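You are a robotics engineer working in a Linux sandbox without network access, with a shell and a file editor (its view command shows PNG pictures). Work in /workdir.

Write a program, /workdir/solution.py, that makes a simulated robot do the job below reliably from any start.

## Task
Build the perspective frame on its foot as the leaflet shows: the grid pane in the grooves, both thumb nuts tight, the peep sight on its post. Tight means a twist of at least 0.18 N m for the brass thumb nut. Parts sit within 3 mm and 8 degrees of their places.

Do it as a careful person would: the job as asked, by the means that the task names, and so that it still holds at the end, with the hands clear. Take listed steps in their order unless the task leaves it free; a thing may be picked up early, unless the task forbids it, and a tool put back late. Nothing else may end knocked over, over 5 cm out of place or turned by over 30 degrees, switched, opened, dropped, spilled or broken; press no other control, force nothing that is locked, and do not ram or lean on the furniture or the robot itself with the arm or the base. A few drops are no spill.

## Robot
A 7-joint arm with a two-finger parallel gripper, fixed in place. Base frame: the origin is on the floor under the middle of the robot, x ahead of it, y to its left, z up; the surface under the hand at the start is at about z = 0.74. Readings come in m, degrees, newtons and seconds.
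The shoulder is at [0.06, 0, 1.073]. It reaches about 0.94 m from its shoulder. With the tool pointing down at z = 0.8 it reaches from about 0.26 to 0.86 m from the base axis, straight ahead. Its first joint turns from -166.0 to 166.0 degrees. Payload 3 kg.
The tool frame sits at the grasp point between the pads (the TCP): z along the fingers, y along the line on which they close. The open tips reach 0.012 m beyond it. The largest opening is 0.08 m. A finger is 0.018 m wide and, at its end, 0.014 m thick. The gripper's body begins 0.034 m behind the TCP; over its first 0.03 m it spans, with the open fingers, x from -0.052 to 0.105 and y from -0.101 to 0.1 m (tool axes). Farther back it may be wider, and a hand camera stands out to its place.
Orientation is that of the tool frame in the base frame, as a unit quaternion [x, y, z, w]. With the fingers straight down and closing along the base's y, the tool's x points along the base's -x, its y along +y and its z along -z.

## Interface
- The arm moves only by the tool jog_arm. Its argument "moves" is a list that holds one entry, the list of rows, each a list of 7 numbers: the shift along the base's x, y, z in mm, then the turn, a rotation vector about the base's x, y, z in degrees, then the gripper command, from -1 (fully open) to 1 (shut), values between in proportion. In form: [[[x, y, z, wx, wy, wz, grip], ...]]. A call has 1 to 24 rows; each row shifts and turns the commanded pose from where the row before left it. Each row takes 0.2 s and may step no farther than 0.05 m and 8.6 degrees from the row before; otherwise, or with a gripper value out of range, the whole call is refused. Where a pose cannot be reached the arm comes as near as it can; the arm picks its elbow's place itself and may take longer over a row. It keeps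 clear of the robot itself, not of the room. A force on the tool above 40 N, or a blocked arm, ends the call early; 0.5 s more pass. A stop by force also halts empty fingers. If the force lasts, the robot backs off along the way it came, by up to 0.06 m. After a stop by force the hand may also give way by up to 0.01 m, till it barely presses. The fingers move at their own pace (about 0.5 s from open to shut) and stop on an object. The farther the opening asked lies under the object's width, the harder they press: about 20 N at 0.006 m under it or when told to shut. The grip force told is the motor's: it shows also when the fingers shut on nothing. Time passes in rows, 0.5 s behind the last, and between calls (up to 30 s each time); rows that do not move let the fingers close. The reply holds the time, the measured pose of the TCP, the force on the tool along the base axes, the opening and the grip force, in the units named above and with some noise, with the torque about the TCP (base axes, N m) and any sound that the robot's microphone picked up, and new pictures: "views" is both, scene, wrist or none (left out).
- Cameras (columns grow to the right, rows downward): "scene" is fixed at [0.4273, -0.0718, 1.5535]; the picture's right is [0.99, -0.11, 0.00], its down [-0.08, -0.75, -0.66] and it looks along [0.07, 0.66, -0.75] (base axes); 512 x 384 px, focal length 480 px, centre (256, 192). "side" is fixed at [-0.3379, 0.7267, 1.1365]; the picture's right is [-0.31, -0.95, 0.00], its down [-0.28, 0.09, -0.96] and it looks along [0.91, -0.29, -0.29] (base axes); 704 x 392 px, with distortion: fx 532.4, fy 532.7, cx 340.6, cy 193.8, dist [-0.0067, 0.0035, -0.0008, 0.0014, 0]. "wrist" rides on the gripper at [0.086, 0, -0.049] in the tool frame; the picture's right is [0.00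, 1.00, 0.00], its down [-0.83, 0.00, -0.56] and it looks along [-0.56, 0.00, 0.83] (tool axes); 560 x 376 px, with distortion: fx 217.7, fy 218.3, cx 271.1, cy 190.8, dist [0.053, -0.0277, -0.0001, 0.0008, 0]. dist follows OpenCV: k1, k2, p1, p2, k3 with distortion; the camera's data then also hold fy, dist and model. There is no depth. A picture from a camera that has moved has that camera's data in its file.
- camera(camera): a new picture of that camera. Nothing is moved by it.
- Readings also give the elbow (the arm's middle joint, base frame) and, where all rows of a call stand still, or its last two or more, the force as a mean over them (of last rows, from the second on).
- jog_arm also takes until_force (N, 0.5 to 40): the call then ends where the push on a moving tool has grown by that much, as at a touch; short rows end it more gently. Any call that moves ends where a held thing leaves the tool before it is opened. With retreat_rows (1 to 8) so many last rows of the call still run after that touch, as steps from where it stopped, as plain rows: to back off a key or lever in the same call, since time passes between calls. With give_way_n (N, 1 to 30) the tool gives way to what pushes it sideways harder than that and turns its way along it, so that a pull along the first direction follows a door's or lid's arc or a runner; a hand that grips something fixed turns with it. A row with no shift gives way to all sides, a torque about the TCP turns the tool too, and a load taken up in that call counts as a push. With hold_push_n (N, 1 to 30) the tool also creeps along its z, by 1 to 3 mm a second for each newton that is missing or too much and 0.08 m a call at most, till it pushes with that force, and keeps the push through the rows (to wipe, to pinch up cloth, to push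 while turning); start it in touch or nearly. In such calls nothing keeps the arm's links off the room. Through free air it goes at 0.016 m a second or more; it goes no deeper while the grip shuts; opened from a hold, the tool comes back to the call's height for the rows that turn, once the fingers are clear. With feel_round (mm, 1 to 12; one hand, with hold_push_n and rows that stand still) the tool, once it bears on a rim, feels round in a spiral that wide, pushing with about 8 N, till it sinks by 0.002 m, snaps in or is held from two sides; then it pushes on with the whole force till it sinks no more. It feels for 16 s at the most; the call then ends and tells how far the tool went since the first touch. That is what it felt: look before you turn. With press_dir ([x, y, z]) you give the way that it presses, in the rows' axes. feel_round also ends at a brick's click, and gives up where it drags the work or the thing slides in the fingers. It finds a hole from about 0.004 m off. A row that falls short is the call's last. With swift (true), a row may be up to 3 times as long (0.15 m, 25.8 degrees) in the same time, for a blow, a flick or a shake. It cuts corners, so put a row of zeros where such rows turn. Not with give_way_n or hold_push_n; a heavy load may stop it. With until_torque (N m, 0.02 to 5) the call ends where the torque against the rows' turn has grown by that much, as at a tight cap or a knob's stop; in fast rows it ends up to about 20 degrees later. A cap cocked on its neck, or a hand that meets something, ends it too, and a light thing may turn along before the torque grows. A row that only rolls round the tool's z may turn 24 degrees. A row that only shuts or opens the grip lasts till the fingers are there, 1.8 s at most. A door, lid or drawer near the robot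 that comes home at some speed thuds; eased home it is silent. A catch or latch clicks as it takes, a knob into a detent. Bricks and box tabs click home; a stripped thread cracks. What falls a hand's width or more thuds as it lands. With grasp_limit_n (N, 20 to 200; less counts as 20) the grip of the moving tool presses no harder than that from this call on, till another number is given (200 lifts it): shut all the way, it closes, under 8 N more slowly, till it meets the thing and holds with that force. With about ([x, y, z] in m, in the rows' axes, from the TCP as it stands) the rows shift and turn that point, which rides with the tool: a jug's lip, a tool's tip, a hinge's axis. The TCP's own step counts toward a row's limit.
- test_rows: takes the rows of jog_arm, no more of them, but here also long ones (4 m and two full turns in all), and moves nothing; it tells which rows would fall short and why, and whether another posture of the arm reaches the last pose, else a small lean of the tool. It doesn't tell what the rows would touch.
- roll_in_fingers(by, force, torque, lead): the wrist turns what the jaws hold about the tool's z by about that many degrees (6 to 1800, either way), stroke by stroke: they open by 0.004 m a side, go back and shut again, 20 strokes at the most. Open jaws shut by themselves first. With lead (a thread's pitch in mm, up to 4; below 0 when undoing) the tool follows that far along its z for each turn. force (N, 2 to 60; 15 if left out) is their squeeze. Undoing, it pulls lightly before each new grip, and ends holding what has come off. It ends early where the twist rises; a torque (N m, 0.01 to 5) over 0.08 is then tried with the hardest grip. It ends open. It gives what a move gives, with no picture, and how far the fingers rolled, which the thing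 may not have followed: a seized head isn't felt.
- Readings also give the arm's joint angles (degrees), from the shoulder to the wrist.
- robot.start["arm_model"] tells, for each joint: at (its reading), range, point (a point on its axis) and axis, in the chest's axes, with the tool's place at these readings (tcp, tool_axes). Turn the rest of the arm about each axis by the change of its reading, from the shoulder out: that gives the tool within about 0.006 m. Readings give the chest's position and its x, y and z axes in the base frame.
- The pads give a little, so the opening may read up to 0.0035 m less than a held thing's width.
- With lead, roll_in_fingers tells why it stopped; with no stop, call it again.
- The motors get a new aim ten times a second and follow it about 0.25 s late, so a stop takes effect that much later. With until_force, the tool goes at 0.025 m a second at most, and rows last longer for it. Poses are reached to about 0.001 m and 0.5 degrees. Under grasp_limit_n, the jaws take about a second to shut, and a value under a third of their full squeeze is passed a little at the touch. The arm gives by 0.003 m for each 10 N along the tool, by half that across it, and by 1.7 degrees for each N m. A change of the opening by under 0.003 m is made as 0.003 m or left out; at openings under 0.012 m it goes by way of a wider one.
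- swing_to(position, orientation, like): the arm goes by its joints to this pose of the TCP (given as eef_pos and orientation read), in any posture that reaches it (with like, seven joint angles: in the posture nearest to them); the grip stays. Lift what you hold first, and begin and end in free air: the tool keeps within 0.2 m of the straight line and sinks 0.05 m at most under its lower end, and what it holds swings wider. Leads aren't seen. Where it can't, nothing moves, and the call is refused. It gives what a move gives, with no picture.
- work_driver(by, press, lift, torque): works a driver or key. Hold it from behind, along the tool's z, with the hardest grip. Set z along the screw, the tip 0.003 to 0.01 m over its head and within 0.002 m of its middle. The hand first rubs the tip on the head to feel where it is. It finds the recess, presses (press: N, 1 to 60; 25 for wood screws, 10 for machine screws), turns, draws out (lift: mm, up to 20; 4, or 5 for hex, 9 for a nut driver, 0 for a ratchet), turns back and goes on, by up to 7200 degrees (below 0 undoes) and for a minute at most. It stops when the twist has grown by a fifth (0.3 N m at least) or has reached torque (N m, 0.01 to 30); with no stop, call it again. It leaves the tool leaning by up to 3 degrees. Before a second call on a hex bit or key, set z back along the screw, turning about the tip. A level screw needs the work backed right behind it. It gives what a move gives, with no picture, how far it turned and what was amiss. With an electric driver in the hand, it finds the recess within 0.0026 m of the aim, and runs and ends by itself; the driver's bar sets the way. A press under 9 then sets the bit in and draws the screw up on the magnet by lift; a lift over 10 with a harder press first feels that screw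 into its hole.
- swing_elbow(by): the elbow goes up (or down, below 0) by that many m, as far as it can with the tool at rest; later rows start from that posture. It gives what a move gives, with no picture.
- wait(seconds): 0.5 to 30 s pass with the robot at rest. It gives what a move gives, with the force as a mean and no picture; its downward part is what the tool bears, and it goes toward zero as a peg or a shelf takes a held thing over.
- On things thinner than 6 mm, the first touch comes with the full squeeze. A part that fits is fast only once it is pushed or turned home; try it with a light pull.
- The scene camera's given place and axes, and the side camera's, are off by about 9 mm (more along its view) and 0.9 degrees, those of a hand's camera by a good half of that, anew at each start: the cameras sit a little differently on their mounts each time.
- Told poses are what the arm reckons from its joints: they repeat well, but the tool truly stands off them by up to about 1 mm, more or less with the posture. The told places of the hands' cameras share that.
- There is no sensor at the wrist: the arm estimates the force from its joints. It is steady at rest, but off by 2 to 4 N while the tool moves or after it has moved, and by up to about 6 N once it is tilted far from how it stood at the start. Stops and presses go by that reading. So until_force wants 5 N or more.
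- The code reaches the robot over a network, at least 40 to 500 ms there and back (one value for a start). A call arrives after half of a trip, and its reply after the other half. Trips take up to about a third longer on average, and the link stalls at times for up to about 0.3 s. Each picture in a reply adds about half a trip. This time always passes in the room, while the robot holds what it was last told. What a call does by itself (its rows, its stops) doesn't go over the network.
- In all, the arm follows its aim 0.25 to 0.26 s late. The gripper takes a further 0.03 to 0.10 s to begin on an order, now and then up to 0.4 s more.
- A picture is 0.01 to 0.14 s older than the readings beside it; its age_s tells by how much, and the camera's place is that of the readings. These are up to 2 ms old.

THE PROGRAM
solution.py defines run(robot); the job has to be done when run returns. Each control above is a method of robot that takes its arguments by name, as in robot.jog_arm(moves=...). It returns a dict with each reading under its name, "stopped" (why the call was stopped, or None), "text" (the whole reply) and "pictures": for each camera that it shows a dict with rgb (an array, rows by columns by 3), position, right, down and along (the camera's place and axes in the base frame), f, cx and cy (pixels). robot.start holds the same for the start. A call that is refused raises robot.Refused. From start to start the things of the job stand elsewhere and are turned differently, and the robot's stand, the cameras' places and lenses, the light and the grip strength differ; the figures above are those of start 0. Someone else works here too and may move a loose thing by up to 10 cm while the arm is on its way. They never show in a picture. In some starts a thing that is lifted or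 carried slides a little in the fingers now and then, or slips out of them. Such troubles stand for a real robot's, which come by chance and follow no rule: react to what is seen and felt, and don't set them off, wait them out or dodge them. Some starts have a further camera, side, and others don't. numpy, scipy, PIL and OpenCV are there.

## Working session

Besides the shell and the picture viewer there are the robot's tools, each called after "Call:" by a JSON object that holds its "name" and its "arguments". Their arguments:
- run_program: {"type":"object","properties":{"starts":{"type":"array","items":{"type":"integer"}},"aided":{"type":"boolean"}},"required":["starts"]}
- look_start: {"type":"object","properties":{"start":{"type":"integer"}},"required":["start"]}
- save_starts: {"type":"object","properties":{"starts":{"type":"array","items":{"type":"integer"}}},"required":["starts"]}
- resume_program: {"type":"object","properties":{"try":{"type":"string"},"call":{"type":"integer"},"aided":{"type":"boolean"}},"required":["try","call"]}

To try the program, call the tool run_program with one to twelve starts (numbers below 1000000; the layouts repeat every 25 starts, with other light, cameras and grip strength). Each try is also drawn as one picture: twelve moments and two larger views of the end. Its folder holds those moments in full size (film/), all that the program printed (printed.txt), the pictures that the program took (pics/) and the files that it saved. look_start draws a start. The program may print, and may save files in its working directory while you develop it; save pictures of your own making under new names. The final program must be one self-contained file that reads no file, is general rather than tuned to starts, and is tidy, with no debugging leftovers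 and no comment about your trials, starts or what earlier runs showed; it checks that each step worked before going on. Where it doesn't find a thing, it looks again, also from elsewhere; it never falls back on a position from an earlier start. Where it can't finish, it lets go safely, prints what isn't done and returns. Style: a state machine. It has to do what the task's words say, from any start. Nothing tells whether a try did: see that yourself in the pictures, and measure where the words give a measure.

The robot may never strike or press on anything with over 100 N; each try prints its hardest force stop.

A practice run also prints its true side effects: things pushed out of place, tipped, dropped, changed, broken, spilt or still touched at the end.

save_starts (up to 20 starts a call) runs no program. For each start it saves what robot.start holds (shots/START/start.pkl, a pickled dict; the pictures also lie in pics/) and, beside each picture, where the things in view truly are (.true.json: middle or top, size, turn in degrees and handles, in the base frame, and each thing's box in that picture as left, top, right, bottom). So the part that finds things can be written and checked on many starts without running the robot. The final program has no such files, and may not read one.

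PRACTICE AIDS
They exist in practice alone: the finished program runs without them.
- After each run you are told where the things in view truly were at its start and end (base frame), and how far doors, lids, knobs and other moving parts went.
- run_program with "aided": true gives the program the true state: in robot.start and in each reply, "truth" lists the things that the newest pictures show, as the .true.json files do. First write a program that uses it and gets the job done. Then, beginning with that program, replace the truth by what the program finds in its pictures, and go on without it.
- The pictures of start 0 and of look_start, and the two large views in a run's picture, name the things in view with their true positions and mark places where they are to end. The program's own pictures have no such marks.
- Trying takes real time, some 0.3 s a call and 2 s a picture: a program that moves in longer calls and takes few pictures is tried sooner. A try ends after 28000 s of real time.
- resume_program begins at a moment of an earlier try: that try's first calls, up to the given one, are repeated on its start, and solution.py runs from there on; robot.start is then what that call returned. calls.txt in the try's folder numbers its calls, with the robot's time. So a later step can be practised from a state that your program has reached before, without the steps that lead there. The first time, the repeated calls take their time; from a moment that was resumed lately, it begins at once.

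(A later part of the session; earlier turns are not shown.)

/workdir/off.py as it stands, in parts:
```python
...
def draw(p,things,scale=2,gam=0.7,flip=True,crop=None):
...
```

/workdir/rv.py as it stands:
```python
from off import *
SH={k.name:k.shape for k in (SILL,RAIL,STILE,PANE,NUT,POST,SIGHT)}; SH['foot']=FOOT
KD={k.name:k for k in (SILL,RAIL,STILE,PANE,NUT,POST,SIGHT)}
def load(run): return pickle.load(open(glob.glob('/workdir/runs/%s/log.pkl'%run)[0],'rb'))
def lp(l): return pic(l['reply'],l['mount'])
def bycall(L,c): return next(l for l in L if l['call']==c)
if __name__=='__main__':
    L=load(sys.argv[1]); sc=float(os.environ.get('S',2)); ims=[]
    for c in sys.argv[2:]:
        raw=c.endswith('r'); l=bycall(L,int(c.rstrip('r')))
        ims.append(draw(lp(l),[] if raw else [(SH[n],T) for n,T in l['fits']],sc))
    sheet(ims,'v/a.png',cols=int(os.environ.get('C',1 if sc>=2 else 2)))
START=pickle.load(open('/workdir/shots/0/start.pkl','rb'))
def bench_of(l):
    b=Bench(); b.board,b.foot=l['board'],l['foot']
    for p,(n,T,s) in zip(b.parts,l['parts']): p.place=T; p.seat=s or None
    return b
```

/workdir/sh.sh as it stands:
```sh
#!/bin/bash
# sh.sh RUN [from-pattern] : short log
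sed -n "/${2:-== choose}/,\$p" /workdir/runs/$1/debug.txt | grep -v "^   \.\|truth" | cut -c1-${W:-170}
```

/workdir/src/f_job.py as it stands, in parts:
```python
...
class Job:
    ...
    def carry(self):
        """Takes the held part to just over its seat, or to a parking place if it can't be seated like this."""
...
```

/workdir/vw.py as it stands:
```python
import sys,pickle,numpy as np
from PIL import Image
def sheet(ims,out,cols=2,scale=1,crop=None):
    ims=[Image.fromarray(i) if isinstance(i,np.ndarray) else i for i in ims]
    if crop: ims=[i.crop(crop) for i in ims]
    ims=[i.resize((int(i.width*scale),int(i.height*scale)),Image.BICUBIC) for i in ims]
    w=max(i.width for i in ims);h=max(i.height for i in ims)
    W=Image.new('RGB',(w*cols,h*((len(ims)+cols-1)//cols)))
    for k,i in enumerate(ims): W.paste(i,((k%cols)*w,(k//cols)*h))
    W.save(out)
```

```bash
cd /workdir && for s in 6 19; do echo "#### $s"; W=220 ./sh.sh 016_start$s '== pick the grid' | head -60; done
```

```text
#### 6
== pick the grid pane call 92
  picking 9.5 (189.3,90.9,118.8) z[ 0.26  0.07 -0.96] x0 grasp [-50.78   0.   101.9 ] 0.0036000000000000003 0.022
  refit 0.63 0.31 [-0.01 -0.13 0.22 | -0.00 -0.01 -0.08] [0.04 -0.36 0.04 | -0.00 -0.00 0.10]
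== find the grid pane call 97
  guess grid pane 0.48 (240.0,90.2,71.4) z[-0.  0.  1.] x-0
  guess grid pane 0.48 (240.0,90.2,71.4) z[ 0. -0.  1.] x0
  search grid pane False
  guess grid pane 0.64 (240.1,90.8,71.5) z[-0.  0.  1.] x-0
== pick the grid pane call 124
  picking 9.4 (189.3,90.9,118.8) z[ 0.26  0.07 -0.96] x-0 grasp [-50.78   0.   101.9 ] 0.0036000000000000003 0.022
  refit 0.59 0.45 [0.01 -0.07 0.19 | -0.01 -0.00 -0.09] [0.10 -0.94 -0.00 | -0.00 -0.00 0.40]
  opening 3.8
  hold 0.29 [-0.00 0.17 0.01 | 0.00 -0.05 -0.01] slid 0.42 [-0.25 0.19 2.05 | -0.51 -1.42 -0.15] apart 5.7
  SLID
== carry the grid pane call 132
  seating 0.5420509967354838 0 0.014
== insert the grid pane call 134
  hold 0.44 [0.00 0.15 0.02 | 0.11 0.03 -0.02] slid 0.45 [1.21 0.17 -0.06 | 0.14 -0.60 -0.06] apart 1.6
  foot 0.94 212 [-0.13 0.16 -0.10 | 0.01 -0.01 0.02]
  over     [0.08 0.65 -0.05 | 0.04 0.06 0.14] h 115.3 (5.3) t 272 F [-2.2 -2.3 -1.6] 
  lowered  [0.36 -0.45 0.32 | -0.03 -0.36 0.08] h 104.4 (-5.6) t 274 F [-1.1 -2.1 -0.4]  the force on the tool changed by
  wiggled  [0.99 -0.06 0.56 | 0.22 -0.62 0.01] h 103.0 (-7.0) t 280 F [-2.  -2.5  1. ] 
  lowered  [-5.51 0.87 0.15 | 0.39 -0.19 0.14] h 92.0 (-18.0) t 282 F [-4.5 -0.3 -2.9]  the force on the tool changed by
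  wiggled  [-4.94 0.92 0.57 | 0.44 -0.65 0.26] h 90.5 (-19.5) t 287 F [-5.4 -1.8 -1.2] 
  lowered  [-5.80 0.72 0.81 | 0.45 -0.92 0.11] h 88.4 (-21.6) t 289 F [-5.8 -4.   0.2]  the force on the tool changed by
  felt     [-2.01 1.68 8.59 | 2.03 -8.44 0.14] h 68.5 (-41.5) t 293 F [-3.3 -2.1 -2.3]  it sank and bears again, or is h
SETBACK row 1 steps farther than a row can; nothing moved
== recover the grid pane call 143
== carry the grid pane call 143
  seating 0.5409480010862787 0 0.014
== insert the grid pane call 146
  hold 0.34 [-0.00 0.14 -0.00 | 0.14 -0.03 0.02] slid 0.35 [0.36 0.17 -0.01 | 0.22 -0.42 0.02] apart 0.9
  foot 0.94 212 [0.18 -0.33 -0.07 | -0.01 -0.02 0.02]
  over     [-0.12 0.00 -0.26 | 0.21 0.29 -0.26] h 115.4 (5.4) t 300 F [-1.  -1.7 -2.6] 
  lowered  [0.61 0.13 0.40 | 0.24 -0.45 -0.09] h 108.0 (-2.0) t 302 F [-2.5 -2.  -2.7]  the force on the tool changed by
  wiggled  [0.86 0.28 0.70 | -0.01 -0.78 0.03] h 106.6 (-3.4) t 307 F [-3.  -2.3  0.9] 
  lowered  [-2.58 -0.23 0.99 | 0.12 -1.11 0.00] h 36.1 (-73.9) t 312 F [-2.7 -1.4 -2.8] : the force on the tool changed b
  wiggled  [-2.48 -0.04 1.34 | 0.12 -1.48 0.21] h 34.0 (-76.0) t 318 F [-4.7 -2.2 -1.1] 
  lowered  [0.38 0.63 3.27 | 0.45 -3.48 0.12] h 28.8 (-81.2) t 319 F [-4.3 -2.5 -0.9]  the force on the tool changed by
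  wiggled  [0.60 1.30 3.59 | 0.57 -3.81 0.24] h 27.3 (-82.7) t 324 F [-4.4 -1.8 -0.7] 
  lowered  [0.92 1.53 3.69 | 0.61 -3.91 0.25] h 27.4 (-82.6) t 325 F [-4.  -2.5 -0.9]  the force on the tool changed by
  felt     [0.15 5.80 1.93 | 1.32 -2.05 3.83] h 24.3 (-85.7) t 336 F [-2.8 -0.3 -2. ]  it sank and bears again, or is h
  lowered  [-1.24 2.79 1.47 | 0.56 -1.62 1.05] h 24.9 (-85.1) t 337 F [-2.3 -2.5 -0.9]  the force on the tool changed by
== insert the grid pane call 159
  hold 0.33 [0.00 0.24 0.01 | 0.35 -0.12 0.09] slid 0.38 [0.92 0.23 0.11 | 0.67 -2.37 0.19] apart 6.0
  SLID
  foot 0.66 215 [0.35 0.02 -0.02 | 0.01 -0.03 -0.02]
  over     [-1.48 -2.24 -0.39 | -0.46 0.45 -2.64] h 116.0 (6.0) t 344 F [-1.  -0.1 -2.3] 
  lowered  [-0.11 -1.74 -0.16 | -0.48 0.20 -2.64] h 27.6 (-82.4) t 350 F [-2.8 -3.1 -0.5] : the force on the tool changed b
  wiggled  [0.15 -1.87 -0.07 | -0.43 0.10 -2.64] h 27.2 (-82.8) t 356 F [-1.3 -4.6  3.6] 
  lowered  [0.22 -2.08 -0.07 | -0.43 0.10 -2.64] h 27.2 (-82.8) t 357 F [-1.8 -3.4  0.2]  the force on the tool changed by
  felt     [10.72 -3.79 9.66 | -0.11 -9.26 -2.60] h 1.3 (-108.7) t 364 F [-3.  -1.3 -2.7]  it sank and bears again, or is h
SETBACK row 1 steps farther than a row can; nothing moved
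#### 19
== pick the grid pane call 84
  picking 7.1 (189.8,91.0,116.0) z[ 0.13  0.07 -0.99] x-0 grasp [-50.   0.  99.] 0.0036000000000000003 0.022
  refit 0.70 0.06 [-0.02 -0.05 0.13 | -0.00 -0.01 0.08] [0.00 -0.33 -0.00 | 0.00 0.00 -0.08]
== find the grid pane call 89
  guess grid pane 0.60 (239.9,90.0,71.0) z[-0.  0.  1.] x0
== pick the grid pane call 97
  picking 6.9 (189.9,90.1,115.5) z[ 0.13  0.07 -0.99] x0 grasp [-50.  -0.  99.] 0.0036000000000000003 0.022
  refit 0.60 0.62 [-0.01 -0.08 0.07 | 0.00 0.01 0.04] [-0.00 -0.19 -0.01 | 0.00 0.00 0.27]
  opening 3.7
  hold 0.42 [-0.00 0.07 -0.02 | -0.27 0.21 0.01] slid 0.46 [-0.38 0.11 0.04 | -0.34 1.25 -0.09] apart 2.7
  SLID
== carry the grid pane call 105
  seating 0.07785728393076881 0 0.014
SETBACK the hand was stopped: 
== recover the grid pane call 105
== carry the grid pane call 105
  seating 0.07785728393076881 0 0.014
SETBACK the hand was stopped: 
== recover the grid pane call 105
== carry the grid pane call 105
  seating 0.07785728393076881 0 0.014
SETBACK the hand was stopped: 
```

```bash
cd /workdir && for s in 18 17; do echo "#### $s"; W=220 ./sh.sh 016_start$s '== pick the grid' | head -150; done
```

```text
#### 18
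== pick the grid pane call 110
  picking 3.3 (190.1,90.2,115.7) z[ 0.13  0.01 -0.99] x-180 grasp [-50.   0.  99.] 0.0036000000000000003 0.022
  refit 0.71 0.79 [-0.04 -0.14 0.17 | 0.01 0.01 -0.01] [0.09 -0.66 0.01 | 0.00 0.00 -0.07]
  opening 3.6
  hold 0.83 [0.00 0.23 -0.00 | -0.01 -0.04 0.00] slid 0.83 [0.47 0.24 -0.05 | 0.02 -1.10 -0.02] apart 2.8
== carry the grid pane call 120
  seating 0.12094718282456389 0 0.014
== insert the grid pane call 122
  hold 0.66 [0.00 0.06 0.00 | -0.05 0.02 0.11] slid 0.72 [1.80 0.19 2.53 | -0.00 2.73 0.01] apart 10.9
  SLID
  foot 0.93 179 [0.06 0.17 -0.03 | 0.03 -0.01 -0.01]
  over     [0.44 0.64 -0.10 | -0.04 -0.12 -0.22] h 115.1 (5.1) t 286 F [ 0.7  0.1 -0.9] 
  lowered  [0.72 0.27 0.34 | 0.01 0.40 -0.12] h 108.4 (-1.6) t 288 F [3.  0.2 0.1]  the force on the tool changed by
  wiggled  [0.52 0.58 0.51 | 0.18 0.59 -0.14] h 107.7 (-2.3) t 293 F [ 5.6 -0.2  3.5] 
  lowered  [0.82 -0.16 0.15 | 0.10 0.18 -0.09] h 100.3 (-9.7) t 295 F [2.8 0.1 0.4]  the force on the tool changed by
  wiggled  [0.80 -0.05 0.33 | 0.02 0.39 0.03] h 99.5 (-10.5) t 300 F [5.9 0.1 4.1] 
  lowered  [7.49 -0.02 0.20 | -0.04 0.24 0.03] h 89.3 (-20.7) t 302 F [ 4.  -0.4  0.7]  the force on the tool changed by
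  wiggled  [7.11 0.49 0.46 | 0.09 0.54 0.02] h 87.9 (-22.1) t 308 F [ 5.  -0.2  2.7] 
  lowered  [10.61 0.83 0.68 | 0.11 0.80 0.12] h 80.7 (-29.3) t 309 F [ 4.1 -1.  -0. ]  the force on the tool changed by
  wiggled  [10.37 1.34 0.87 | 0.01 1.02 -0.02] h 78.8 (-31.2) t 314 F [ 4.9 -1.4  1.9] 
  lowered  [14.12 1.10 0.83 | -0.09 0.97 -0.01] h 69.6 (-40.4) t 316 F [ 4.5 -1.1  0.4]  the force on the tool changed by
  wiggled  [13.54 1.24 1.52 | -0.05 1.74 -0.16] h 67.6 (-42.4) t 321 F [ 5.2 -1.8  2.4] 
  lowered  [13.61 1.16 1.52 | -0.05 1.74 -0.16] h 67.3 (-42.7) t 322 F [ 3.2 -2.6  1.9]  the force on the tool changed by
  felt     [12.96 0.84 1.74 | 0.92 1.98 0.63] h 66.3 (-43.7) t 340 F [-0.5  1.6  7.4] 
  lowered  [13.27 1.35 1.51 | 0.87 1.72 0.27] h 66.6 (-43.4) t 341 F [2.5 0.4 1.5]  the force on the tool changed by
== insert the grid pane call 139
  hold 0.53 [-0.01 -0.09 -0.02 | -0.04 -0.22 0.09] slid 0.58 [0.08 -0.08 1.30 | 0.08 -3.93 0.11] apart 9.8
  SLID
  foot 0.93 182 [-0.35 -0.03 -0.05 | 0.01 -0.01 -0.04]
  over     [-3.72 1.46 1.87 | 0.76 2.11 0.61] h 115.5 (5.5) t 345 F [ 1.2  0.4 -0.5] 
  lowered  [-0.90 2.47 2.29 | 0.93 2.56 0.34] h 34.9 (-75.1) t 352 F [1.8 1.1 0.1] : the force on the tool changed b
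  wiggled  [-1.38 2.73 2.77 | 0.98 3.07 0.45] h 33.6 (-76.4) t 357 F [ 4.  -0.3  1.3] 
  lowered  [-1.25 3.26 3.16 | 1.07 3.48 0.65] h 31.6 (-78.4) t 358 F [2.3 0.4 1.3]  the force on the tool changed by
  felt     [1.21 -0.63 1.91 | 0.94 2.16 1.94] h 24.8 (-85.2) t 362 F [-0.1 -0.2  1.1]  it sank and bears again, or is h
  lowered  [2.28 -0.20 1.53 | 0.83 1.75 1.48] h 25.3 (-84.7) t 363 F [0.6 0.1 0.2]  the force on the tool changed by
  wiggled  [2.95 0.15 0.71 | 0.04 0.83 0.44] h 27.3 (-82.7) t 368 F [10.7 -4.   7.1] 
  lowered  [1.18 -0.90 1.67 | 0.26 1.90 1.11] h 25.1 (-84.9) t 370 F [ 2.3 -3.3  1.4]  the force on the tool changed by
  felt     [-1.88 0.11 3.27 | 1.13 3.57 -2.08] h 22.9 (-87.1) t 387 F [-5.4 16.2  4.5] 
  lowered  [-1.79 -1.23 3.14 | 0.59 3.46 -1.43] h 23.3 (-86.7) t 388 F [0.6 2.8 0.8]  the force on the tool changed by
== insert the grid pane call 152
  hold 0.37 [-0.01 0.08 -0.02 | 0.07 -0.11 -0.02] slid 0.61 [-0.15 -0.10 8.42 | 0.06 -26.20 -0.41] apart 68.1
  SLID
  foot 0.88 182 [0.34 -0.59 -0.05 | -0.08 -0.02 -0.43]
  over     [-5.41 2.45 2.59 | 0.98 3.00 -2.13] h 115.0 (5.0) t 396 F [0.3 0.3 0.5] 
  lowered  [-7.06 3.25 3.44 | 1.08 3.91 -1.97] h 66.1 (-43.9) t 401 F [0.8 0.5 2.3]  the force on the tool changed by
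  wiggled  [-8.05 3.45 3.79 | 1.04 4.29 -1.93] h 65.1 (-44.9) t 406 F [2.5 0.1 6.2] 
  lowered  [-8.75 3.90 4.88 | 1.07 5.42 -1.88] h 62.6 (-47.4) t 407 F [2.3 0.1 1.4]  the force on the tool changed by
  felt     [-19.07 4.23 15.81 | 1.41 15.04 -1.48] h 41.9 (-68.1) t 413 F [ 1.7 -0.   0.8]  it sank and bears again, or is h
SETBACK row 1 steps farther than a row can; nothing moved
#### 17
== pick the grid pane call 98
  picking 18.0 (189.4,90.5,118.7) z[ 0.25  0.23 -0.94] x-0 grasp [-50.78   0.   101.9 ] 0.0036000000000000003 0.022
  refit 0.57 0.35 [-0.00 -0.10 0.20 | -0.00 -0.01 -0.09] [-0.12 -0.95 0.02 | -0.01 -0.00 0.27]
  opening 6.7
  hold 0.66 [-0.00 -0.00 0.01 | 0.94 -0.02 -0.00] slid 0.74 [-0.09 -0.02 1.10 | 1.16 -1.25 -0.01] apart 4.4
  SLID
== carry the grid pane call 108
  seating 0.542330606847439 0 0.017
== insert the grid pane call 110
  hold 0.59 [0.01 0.03 0.05 | 0.15 0.09 0.00] slid 0.60 [0.36 0.05 0.31 | 0.01 -0.65 0.02] apart 2.1
  foot 0.93 216 [-0.41 0.07 -0.05 | 0.01 0.01 -0.00]
  over     [-0.41 0.34 -0.09 | 0.17 0.11 0.08] h 114.9 (4.9) t 263 F [ 0.4 -1.   0.3] 
  lowered  [-0.40 0.77 -0.20 | 0.12 0.23 0.11] h 108.8 (-1.2) t 265 F [ 0.8 -0.1  1.9]  the force on the tool changed by
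  wiggled  [-0.68 0.63 -0.20 | 0.12 0.23 0.11] h 108.6 (-1.4) t 271 F [ 1.2 -0.9  5.8] 
  lowered  [-0.97 0.63 -0.20 | 0.12 0.23 0.11] h 108.8 (-1.2) t 273 F [ 0.6 -0.7  2.1]  the force on the tool changed by
  felt     [1.83 2.60 1.34 | 0.95 -1.45 0.01] h 28.7 (-81.3) t 291 F [-0.6 -0.6 -0.6] 
  lowered  [2.04 2.36 1.17 | 1.12 -1.26 0.03] h -1.2 (-111.2) t 293 F [-0.4 -0.6  3.6] 
  hold 0.46 [0.00 0.21 -0.01 | -0.24 0.09 0.01] slid 0.62 [0.32 0.67 8.09 | -0.40 6.19 -0.15] apart 17.2
  SLID
  foot 0.93 145 [0.44 -0.13 0.35 | -0.02 0.00 0.01]
  seated   [14.87 0.76 7.73 | 0.54 -7.36 0.07] h -9.4 (-119.4) t 294 F [-0.3 -0.6  3.6] 
== inspect the grid pane call 120
  foot 0.93 188 [0.06 -0.03 0.02 | 0.01 0.01 -0.01]
  inspect 0.26 [-0.06 -0.05 -0.32 | 0.37 0.07 -0.18]
== choose the grid pane call 121
== pick the head rail call 121
  picking 2.5 (-234.8,28.1,27.9) z[-0.  0. -1.] x90 grasp [28.5  0.  15. ] 0.018000000000000002 0.036
  refit 0.88 0.81 [-0.11 -0.30 0.27 | 0.00 -0.02 -0.05] [-0.09 -0.06 -0.42 | -0.00 -0.00 -0.01]
  opening 17.1
  hold 0.75 [-0.10 0.27 -0.05 | -0.00 0.11 0.03] slid 0.77 [-0.37 0.26 0.64 | -0.18 0.31 0.03] apart 1.2
== carry the head rail call 131
  seating 3.0991549268373726e-05 0 0.027
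== insert the head rail call 134
  hold 0.72 [-0.11 0.31 -0.04 | -0.01 0.11 -0.03] slid 0.75 [-0.20 0.29 0.20 | -0.33 0.18 -0.03] apart 0.5
  foot 0.94 162 [-0.08 0.05 -0.11 | 0.00 0.01 -0.05]
  over     [0.47 0.13 -0.02 | -0.01 0.05 0.30] h 25.3 (5.3) t 329 F [ 0.6 -0.6  0.9] 
  lowered  [0.56 0.57 -0.08 | -0.05 0.16 0.30] h 6.2 (-13.8) t 334 F [0.3 0.7 3.2]  the force on the tool changed by
  wiggled  [0.43 0.19 0.07 | -0.18 -0.14 0.05] h 3.8 (-16.2) t 339 F [-0.1 -0.4  1.2] 
  lowered  [-0.11 0.30 -0.03 | -0.01 0.05 0.05] h -0.6 (-20.6) t 341 F [-0.6 -0.1  3.1] 
  hold 0.79 [-0.12 0.27 -0.03 | -0.00 -0.01 -0.06] slid 0.85 [-0.28 0.25 0.20 | -0.27 0.03 -0.06] apart 0.4
  foot 0.92 195 [0.10 0.18 0.12 | -0.01 0.01 0.06]
  seated   [-0.15 0.09 0.04 | -0.01 -0.08 0.02] h -0.8 (-20.8) t 342 F [-0.6 -0.1  3.1] 
== inspect the head rail call 143
  foot 0.90 234 [0.02 0.12 -0.12 | -0.06 0.01 -0.02]
  inspect 0.89 [0.03 0.11 -0.63 | -0.12 0.12 -0.07]
== choose the head rail call 144
== pick the right thumb nut call 144
  picking 4.6 (169.2,-78.4,28.9) z[ 0. -0. -1.] x-146 grasp [ 0.  0. 16.] 0.0273 0.045
  refit 0.66 0.54 [-0.02 -0.12 0.49 | -0.00 0.00 -0.08] [-0.27 -0.28 0.00 | 0.00 -0.00 0.08]
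  opening 26.3
  hold 0.50 [-0.09 0.19 -0.41 | -0.02 -0.15 0.00] slid 0.54 [-0.38 0.16 -0.33 | -0.28 -0.64 0.02] apart 0.5
== carry the right thumb nut call 153
  seating 2.2359984397742716 0 0.036
== insert the right thumb nut call 155
  hold 0.50 [-0.09 0.21 -0.38 | -0.02 0.03 0.00] slid 0.56 [0.55 0.18 -0.88 | -0.28 0.35 0.02] apart 0.9
  foot 0.83 78 [-0.35 0.47 0.20 | 0.01 0.01 0.02]
  over     [0.07 -0.12 0.00 | -0.07 -0.18 0.22] h 12.6 (4.6) t 372 F [ 0.5 -0.1  0.5] 
  lowered  [-0.05 -0.56 0.00 | -0.07 -0.18 0.22] h 5.7 (-2.3) t 374 F [-0.1 -1.   0.7]  the force on the tool changed by
== tighten the right thumb nut call 158
time_s: 435.2
eef_pos: [0.7474, 0.3924, 0.9321]
orientation: [0.65, 0.76, 0.009, -0.005]
ft_force: [-0.3, 0.1, 0.1]
mean force: [-1.04, -0.39, -0.21]
ft_torque: [-0.12, -0.04, 0.04]
opening: 0.0412
grip_force: 0.0
joint angles: [35.9, 57.5, -12.6, 50.7, 12.1, 72.0, 106.5]
elbow: [0.3221, 0.167, 1.1751]
chest position: [0.0001, -0.0001, 1.0728]
chest axes: [[1.0, 0.0, 0.0], [0.0, 1.0, 0.0], [0.0, 0.0, 1.0]]
fingers rolled: 1160.0
strokes: 7
time_s: 495.0
eef_pos: [0.7462, 0.3922, 0.9297]
orientation: [0.585, 0.811, 0.008, -0.003]
ft_force: [-0.2, -0.9, 0.7]
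mean force: [-0.29, -1.01, 0.67]
ft_torque: [0.06, 0.02, 0.04]
opening: 0.0412
grip_force: 0.1
joint angles: [34.2, 56.9, -9.0, 51.7, 8.7, 71.2, 98.2]
elbow: [0.323, 0.1629, 1.1772]
chest position: [0.0001, -0.0001, 1.0728]
chest axes: [[1.0, 0.0, 0.0], [0.0, 1.0, 0.0], [0.0, 0.0, 1.0]]
fingers rolled: 890.0
strokes: 6
time_s: 529.2
eef_pos: [0.7462, 0.3921, 0.9302]
orientation: [-0.054, 0.999, 0.005, 0.003]
ft_force: [0.2, -0.3, 0.9]
mean force: [0.14, -0.18, 0.81]
ft_torque: [-0.05, 0.05, -0.03]
opening: 0.0412
grip_force: 0.0
joint angles: [28.5, 56.8, 2.3, 51.3, -1.7, 71.4, 24.0]
elbow: [0.3302, 0.1512, 1.1771]
chest position: [0.0001, -0.0001, 1.0728]
chest axes: [[1.0, 0.0, 0.0], [0.0, 1.0, 0.0], [0.0, 0.0, 1.0]]
fingers rolled: 156.0
strokes: 4
stopped: the twist at the wrist rose to the torque asked for
== inspect the right thumb nut call 163
  foot 0.80 51 [0.35 -0.47 0.06 | -0.01 -0.01 -0.04]
  inspect 0.62 [0.49 -0.10 -0.35 | -0.41 -0.14 0.19]
== choose the right thumb nut call 164
== pick the left thumb nut call 164
  picking 2.5 (238.2,-38.4,28.6) z[ 0.02  0.   -1.  ] x-3 grasp [-0.  0. 16.] 0.0273 0.045
  refit 0.67 0.63 [-0.27 0.09 0.10 | -0.00 0.00 -0.88] [-0.02 0.21 0.08 | -0.00 0.00 -0.05]
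  opening 27.400000000000002
  hold 0.35 [-0.03 0.25 -0.15 | 0.01 0.05 0.00] slid 0.61 [-5.57 0.19 0.94 | 0.11 7.77 -0.01] apart 5.9
  SLID
== carry the left thumb nut call 174
== park the left thumb nut call 174
  parking (74.0,-28.8,53.3) z[-0.1   0.09 -0.99] x-45 (70.0,-25.0,44.1) z[-0. -0.  1.] x-60
== find the left thumb nut call 181
  guess thumb nut 0.27 (70.6,-25.6,44.3) z[ 0.02 -0.01  1.  ] x-60
  search thumb nut ('0.70', '(72.4,-28.1,43.9) z[-0.01 -0.02 -1.  ] x-43')
== pick the left thumb nut call 192
  picking 2.3 (72.5,-27.9,52.9) z[-0.01 -0.02 -1.  ] x-88 grasp [ 0.  0. -2.] 0.0273 0.045
  refit 0.62 0.60 [-0.10 -0.27 -0.16 | -0.00 0.00 -0.09] [-0.05 -0.12 0.01 | -0.00 0.00 0.07]
  opening 26.9
  hold 0.45 [-0.01 0.22 -0.02 | -0.02 -0.01 0.00] slid 0.46 [-0.58 0.23 0.33 | -0.24 -0.32 -0.01] apart 0.8
== carry the left thumb nut call 201
  seating 2.070520376225189e-05 0 0.037
== insert the left thumb nut call 203
  hold 0.53 [-0.03 0.29 -0.08 | -0.01 0.16 -0.00] slid 0.56 [-0.97 0.31 0.48 | -0.19 -0.19 0.00] apart 1.2
  SLID
  foot 0.88 60 [0.35 -0.15 -0.02 | -0.01 -0.01 -0.08]
  over     [0.34 0.10 0.01 | -0.02 0.28 -0.05] h 13.0 (5.0) t 611 F [-0.5 -0.6  1. ] 
  lowered  [-0.25 0.12 -0.00 | 0.09 -0.07 -0.05] h 5.0 (-3.0) t 613 F [0.3 0.4 1.6]  the force on the tool changed by
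== tighten the left thumb nut call 206
time_s: 674.0
eef_pos: [0.6188, 0.5201, 0.9312]
orientation: [0.581, 0.814, -0.002, -0.008]
ft_force: [-0.8, -1.3, -0.1]
mean force: [-0.87, -1.29, -0.12]
ft_torque: [0.15, -0.01, 0.11]
opening: 0.0412
grip_force: 0.1
joint angles: [49.3, 49.3, -10.4, 65.0, 9.5, 66.8, 109.7]
elbow: [0.2621, 0.212, 1.2182]
chest position: [0.0001, -0.0001, 1.0728]
chest axes: [[1.0, 0.0, 0.0], [0.0, 1.0, 0.0], [0.0, 0.0, 1.0]]
fingers rolled: 1060.0
strokes: 7
time_s: 743.4
eef_pos: [0.6181, 0.5196, 0.929]
orientation: [0.512, 0.859, 0.006, -0.006]
ft_force: [-0.9, -0.8, 0.4]
```

```bash
cd /workdir && python - <<'E'
from rv import *
for r in ('016_start6','016_start18','016_start19','016_start17'):
    L=load(r); print(r,[(l['call'],len(l['fits'])) for l in L if l['seat']=='the grid pane'])
E
W=220 ./sh.sh 016_start17 '== tighten the left' | grep -v "^[a-z_ ]*: " | tail -60
```

```text
016_start6 [(97, 1), (100, 0), (103, 0), (105, 0), (108, 0), (110, 0), (112, 0), (114, 0), (116, 0), (118, 0), (120, 0), (122, 0), (124, 0), (127, 1), (132, 1), (135, 2), (147, 2), (160, 2)]
016_start18 [(115, 1), (120, 1), (123, 2), (140, 2), (153, 2)]
016_start19 [(89, 1), (92, 0), (95, 0), (97, 0), (100, 1), (105, 1)]
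016_start17 [(103, 1), (108, 1), (111, 2), (118, 2), (121, 2)]
== tighten the left thumb nut call 206
== inspect the left thumb nut call 212
  foot 0.89 150 [-1.98 -0.59 -0.14 | -0.01 0.05 0.08]
  inspect 0.61 [0.30 -0.13 0.38 | 0.18 -0.17 -0.12]
== choose the left thumb nut call 213
== pick the post call 213
  picking 0.4 (200.2,-0.5,57.0) z[ 0.  0. -1.] x0 grasp [ 0. -0. 41.] 0.01 0.028
  refit 0.64 0.57 [0.04 0.12 -0.20 | -0.00 0.00 0.90] [0.05 0.17 -0.01 | 0.00 0.00 -0.30]
  opening 9.5
  hold 0.79 [-0.01 0.25 -0.15 | 0.22 0.40 -0.01] slid 0.81 [-0.08 0.23 -0.10 | 0.34 0.73 -0.01] apart 0.3
== carry the post call 222
  seating 0.00018096282104968918 0 0.019
== insert the post call 224
  hold 0.77 [-0.04 0.25 -0.24 | 0.12 0.19 -0.00] slid 0.79 [-0.92 0.26 0.02 | 0.17 0.08 -0.00] apart 1.0
  foot 0.78 65 [0.80 -0.17 0.20 | 0.01 -0.02 -0.04]
  over     [-0.52 0.23 0.00 | 0.25 0.13 0.16] h 17.1 (5.1) t 907 F [ 0.1 -1.3  0.4] 
  lowered  [0.53 0.21 0.00 | 0.25 0.13 0.16] h -1.9 (-13.9) t 910 F [ 0.1 -0.6  1.7] 
  hold 0.65 [-0.02 0.29 -0.09 | 0.03 0.08 0.00] slid 0.66 [-0.99 0.22 -0.00 | 0.28 -0.30 -0.01] apart 1.3
  foot 0.70 55 [0.27 0.32 -0.03 | 0.01 -0.02 -0.03]
  seated   [0.28 -0.11 0.00 | 0.18 0.10 0.18] h -2.0 (-14.0) t 911 F [-0.  -0.4  1.6] 
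== inspect the post call 230
  foot 0.82 82 [-0.02 -0.43 -0.03 | -0.02 0.01 0.01]
  inspect 0.57 [-0.12 0.18 -0.23 | 0.11 -0.40 -0.22]
== choose the post call 231
== pick the peep sight call 231
  picking 0.5 (286.2,-33.5,42.5) z[ 0.  0. -1.] x-105 grasp [ 0. -0. 30.] 0.005 0.023
  refit 0.64 0.45 [-0.09 0.10 0.19 | -0.00 -0.00 -0.72] [0.34 0.07 0.04 | 0.00 -0.00 0.07]
  opening 4.5
  hold 0.23 [0.00 0.29 -0.00 | 0.02 -0.00 -0.00] slid 0.30 [0.04 0.24 -1.22 | 0.21 -0.20 0.04] apart 1.3
== carry the peep sight call 241
  seating 3.4054036015330396e-05 0 0.014
== insert the peep sight call 243
  hold 0.44 [0.00 0.29 0.02 | 0.02 -0.02 -0.00] slid 0.66 [-0.52 0.28 -1.01 | 0.03 -0.92 0.01] apart 1.5
  SLID
  foot 0.90 77 [0.31 -0.01 -0.17 | -0.01 -0.02 -0.02]
  over     [0.34 -0.05 -0.00 | 0.46 0.02 0.08] h 14.5 (5.0) t 940 F [-0.1 -1.3  0.4] 
  lowered  [0.05 -0.04 -0.00 | 0.35 -0.03 0.08] h -2.8 (-12.3) t 942 F [-0.8 -0.6  2.7] 
  hold 0.68 [0.00 0.01 0.01 | 0.01 -0.04 -0.00] slid 0.68 [0.08 0.01 -0.02 | 0.02 -0.23 -0.01] apart 0.1
  foot 0.90 66 [-0.16 -0.11 0.01 | -0.00 0.00 0.01]
  seated   [0.27 -0.01 -0.00 | 0.36 0.01 0.07] h -2.9 (-12.4) t 944 F [-0.7 -0.4  3.3] 
== inspect the peep sight call 249
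  foot 0.82 92 [-0.15 0.11 0.00 | 0.00 -0.00 0.02]
  inspect 0.64 [-1.09 -0.23 -1.18 | -0.41 0.25 -0.28]
== choose the peep sight call 250
== finish None call 250
```

```bash
cd /workdir && S=1.6 C=2 python rv.py 016_start6 127 132 135 135r && cp v/a.png v/b.png && S=1.6 C=2 python rv.py 016_start18 115 120 123 123r
```

```text
(no output)
```

View /workdir/v/b.png

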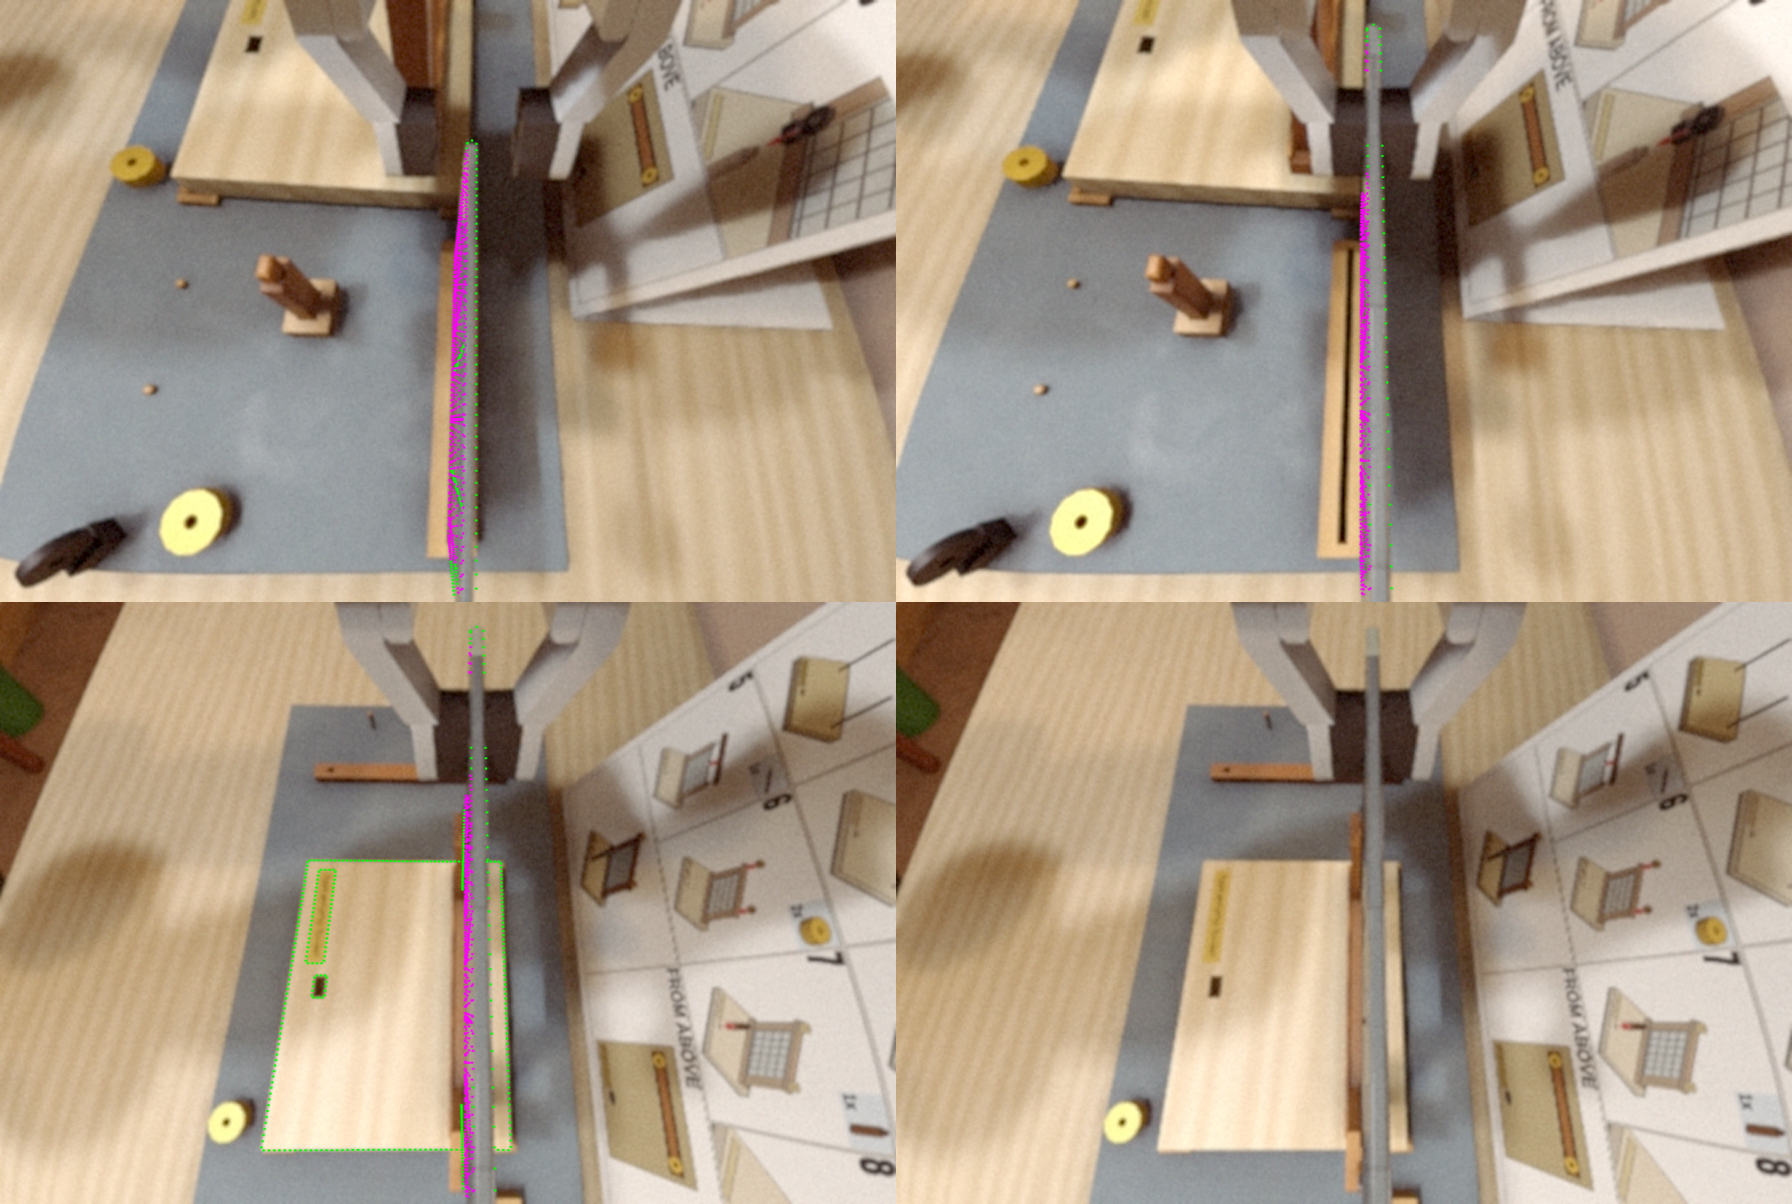

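View /workdir/v/a.png

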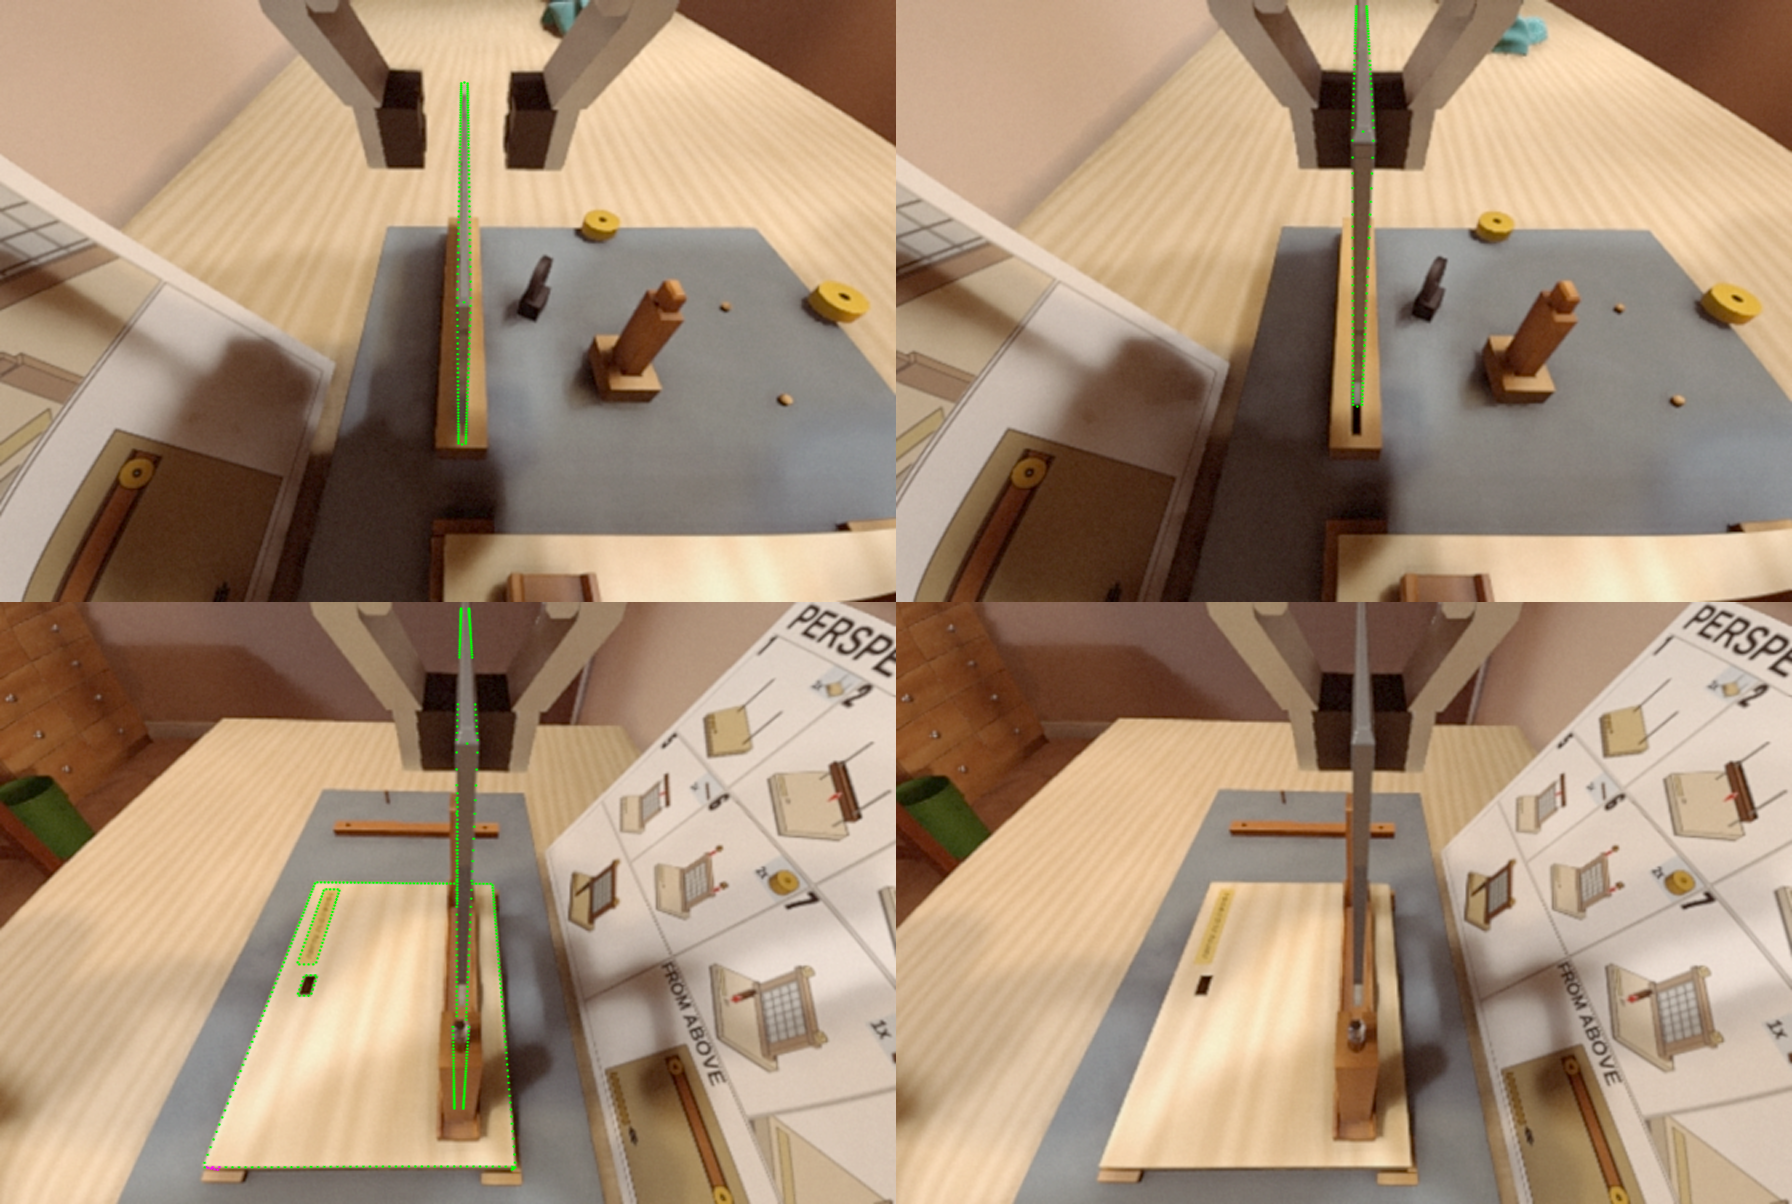

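```bash
cd /workdir && cat off.py | head -60; python - <<'E'
from rv import *
for r in ('016_start6','016_start18','016_start19','016_start17'):
    L=load(r); print(r,[(l['call'],len(l['fits'])) for l in L if l['seat'] and 'stile' in l['seat']])
E
cat shots/0/pics/*scene.true.json | head -c 2500
```

```text
import pickle,glob,time,os,sys,types
for f in sorted(glob.glob('/workdir/src/*.py')):
    exec(compile(open(f).read(),f,'exec'))
    if f.endswith('a_geometry.py'): exec(open('/workdir/dbg.py').read())
DEBUG.out=sys.stdout
from vw import sheet,Image
def fake(r): return types.SimpleNamespace(pose=pose(r['eef_pos'],Rotation.from_quat(r['orientation']).as_matrix()),opening=r['opening'])
def pic(r,mount=CAMERA_MOUNT): return Picture(r['pictures']['wrist'],fake(r),mount)
def surveys(): return sorted(glob.glob('/workdir/runs/00[89]_*/log.pkl'))
def draw(p,things,scale=2,gam=0.7,flip=True,crop=None):
    im=cv2.resize((255*(p.rgb/255.)**gam).astype(np.uint8),None,fx=scale,fy=scale,interpolation=cv2.INTER_CUBIC)
    for s,T in things:
        o=Outline(p,s,T,[t for t in things if t[1] is not T or t[0] is not s])
        if not len(o.shown): continue
        for u,sh in zip((o.lay(T)[1]+0.5)*scale-0.5,o.share): cv2.circle(im,(int(round(u[0]*16)),int(round(u[1]*16))),10,(0,255,0) if sh>0.16 else (255,0,255),-1,cv2.LINE_AA,4)
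    if crop is not None:
        c=p.project(np.array(crop[0]))[0]*scale; r=int(crop[1]*scale); im=cv2.getRectSubPix(im,(2*r,2*r),(float(np.clip(round(c[0]),0,im.shape[1]-1)),float(np.clip(round(c[1]),0,im.shape[0]-1))))
    return im[::-1,::-1].copy() if flip else im
016_start6 [(46, 1), (51, 1), (54, 2), (62, 2), (65, 2), (70, 1), (75, 1), (78, 2), (89, 2), (92, 2)]
016_start18 [(73, 1), (78, 1), (81, 2), (86, 2), (89, 2), (94, 1), (99, 1), (102, 2), (107, 2), (110, 2)]
016_start19 [(45, 1), (50, 1), (53, 2), (58, 2), (61, 2), (66, 1), (71, 1), (74, 2), (81, 2), (84, 2)]
016_start17 [(57, 1), (62, 1), (65, 2), (72, 2), (75, 2), (80, 1), (85, 1), (88, 2), (95, 2), (98, 2)]
{"time_s": 0.0, "things": [{"name": "lipped sill", "centre": [0.378, 0.675, 0.761], "size": [0.216, 0.027, 0.018], "yaw": 45.0, "tilt": 0, "foot_top_z": [0.752, 0.77], "box": [147, 151, 224, 218]}, {"name": "head rail", "centre": [0.332, 0.721, 0.758], "size": [0.216, 0.018, 0.012], "yaw": 45.0, "tilt": 0, "foot_top_z": [0.752, 0.764], "box": [128, 142, 202, 202]}, {"name": "grooved stile", "centre": [0.249, 0.734, 0.807], "size": [0.023, 0.018, 0.11], "yaw": -45.0, "tilt": 0, "foot_top_z": [0.752, 0.862], "box": [115, 132, 137, 176]}, {"name": "grooved stile", "centre": [0.32, 0.804, 0.807], "size": [0.023, 0.018, 0.11], "yaw": -45.0, "tilt": 0, "foot_top_z": [0.752, 0.862], "box": [149, 108, 168, 152]}, {"name": "grid pane", "centre": [0.732, 0.449, 0.81], "size": [0.163, 0.004, 0.109], "yaw": -45.0, "tilt": 0, "foot_top_z": [0.756, 0.865], "box": [335, 198, 423, 272]}, {"name": "sight post", "centre": [0.64, 0.414, 0.791], "size": [0.018, 0.01, 0.071], "yaw": -45.0, "tilt": 0, "foot_top_z": [0.756, 0.827], "box": [324, 250, 338, 274]}, {"name": "peep sight", "centre": [0.418, 0.343, 0.746], "size":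 [0.03, 0.014, 0.044], "yaw": 133.0, "tilt": 99, "foot_top_z": [0.736, 0.756], "box": [204, 308, 228, 334]}, {"name": "brass thumb nut", "centre": [0.668, 0.352, 0.759], "size": [0.028, 0.027, 0.014], "yaw": 158.0, "tilt": 0, "foot_top_z": [0.752, 0.766], "box": [343, 291, 359, 307]}, {"name": "brass thumb nut", "centre": [0.656, 0.281, 0.759], "size": [0.028, 0.027, 0.014], "yaw": 149.0, "tilt": 0, "foot_top_z": [0.752, 0.766], "box": [346, 327, 363, 345]}, {"name": "frame foot", "centre": [0.499, 0.555, 0.835], "size": [0.24, 0.19, 0.166], "yaw": -45.0, "tilt": 0, "foot_top_z": [0.752, 0.918], "box": [173, 130, 321, 284]}, {"name": "frame parts board", "centre": [0.499, 0.555, 0.757], "size": [0.68, 0.31, 0.034], "yaw": -45.0, "tilt": 0, "foot_top_z": [0.74, 0.774], "box": [84, 120, 430, 384]}]}
```

```bash
cd /workdir && python - <<'E'
from rv import *
ims=[]
for r,cs in (('016_start6',(46,65,70,92)),('016_start18',(73,89,94,110)),('016_start19',(45,61,66,84))):
    L=load(r)
    for c in cs:
        l=bycall(L,c); T=[T for n,T in l['fits'] if n=='stile'][0]
        ims.append(draw(lp(l),[],6,crop=(carry(T,np.array([0,0,0.105])),36)))
sheet(ims,'v/a.png',4)
E
```

```text
(no output)
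```

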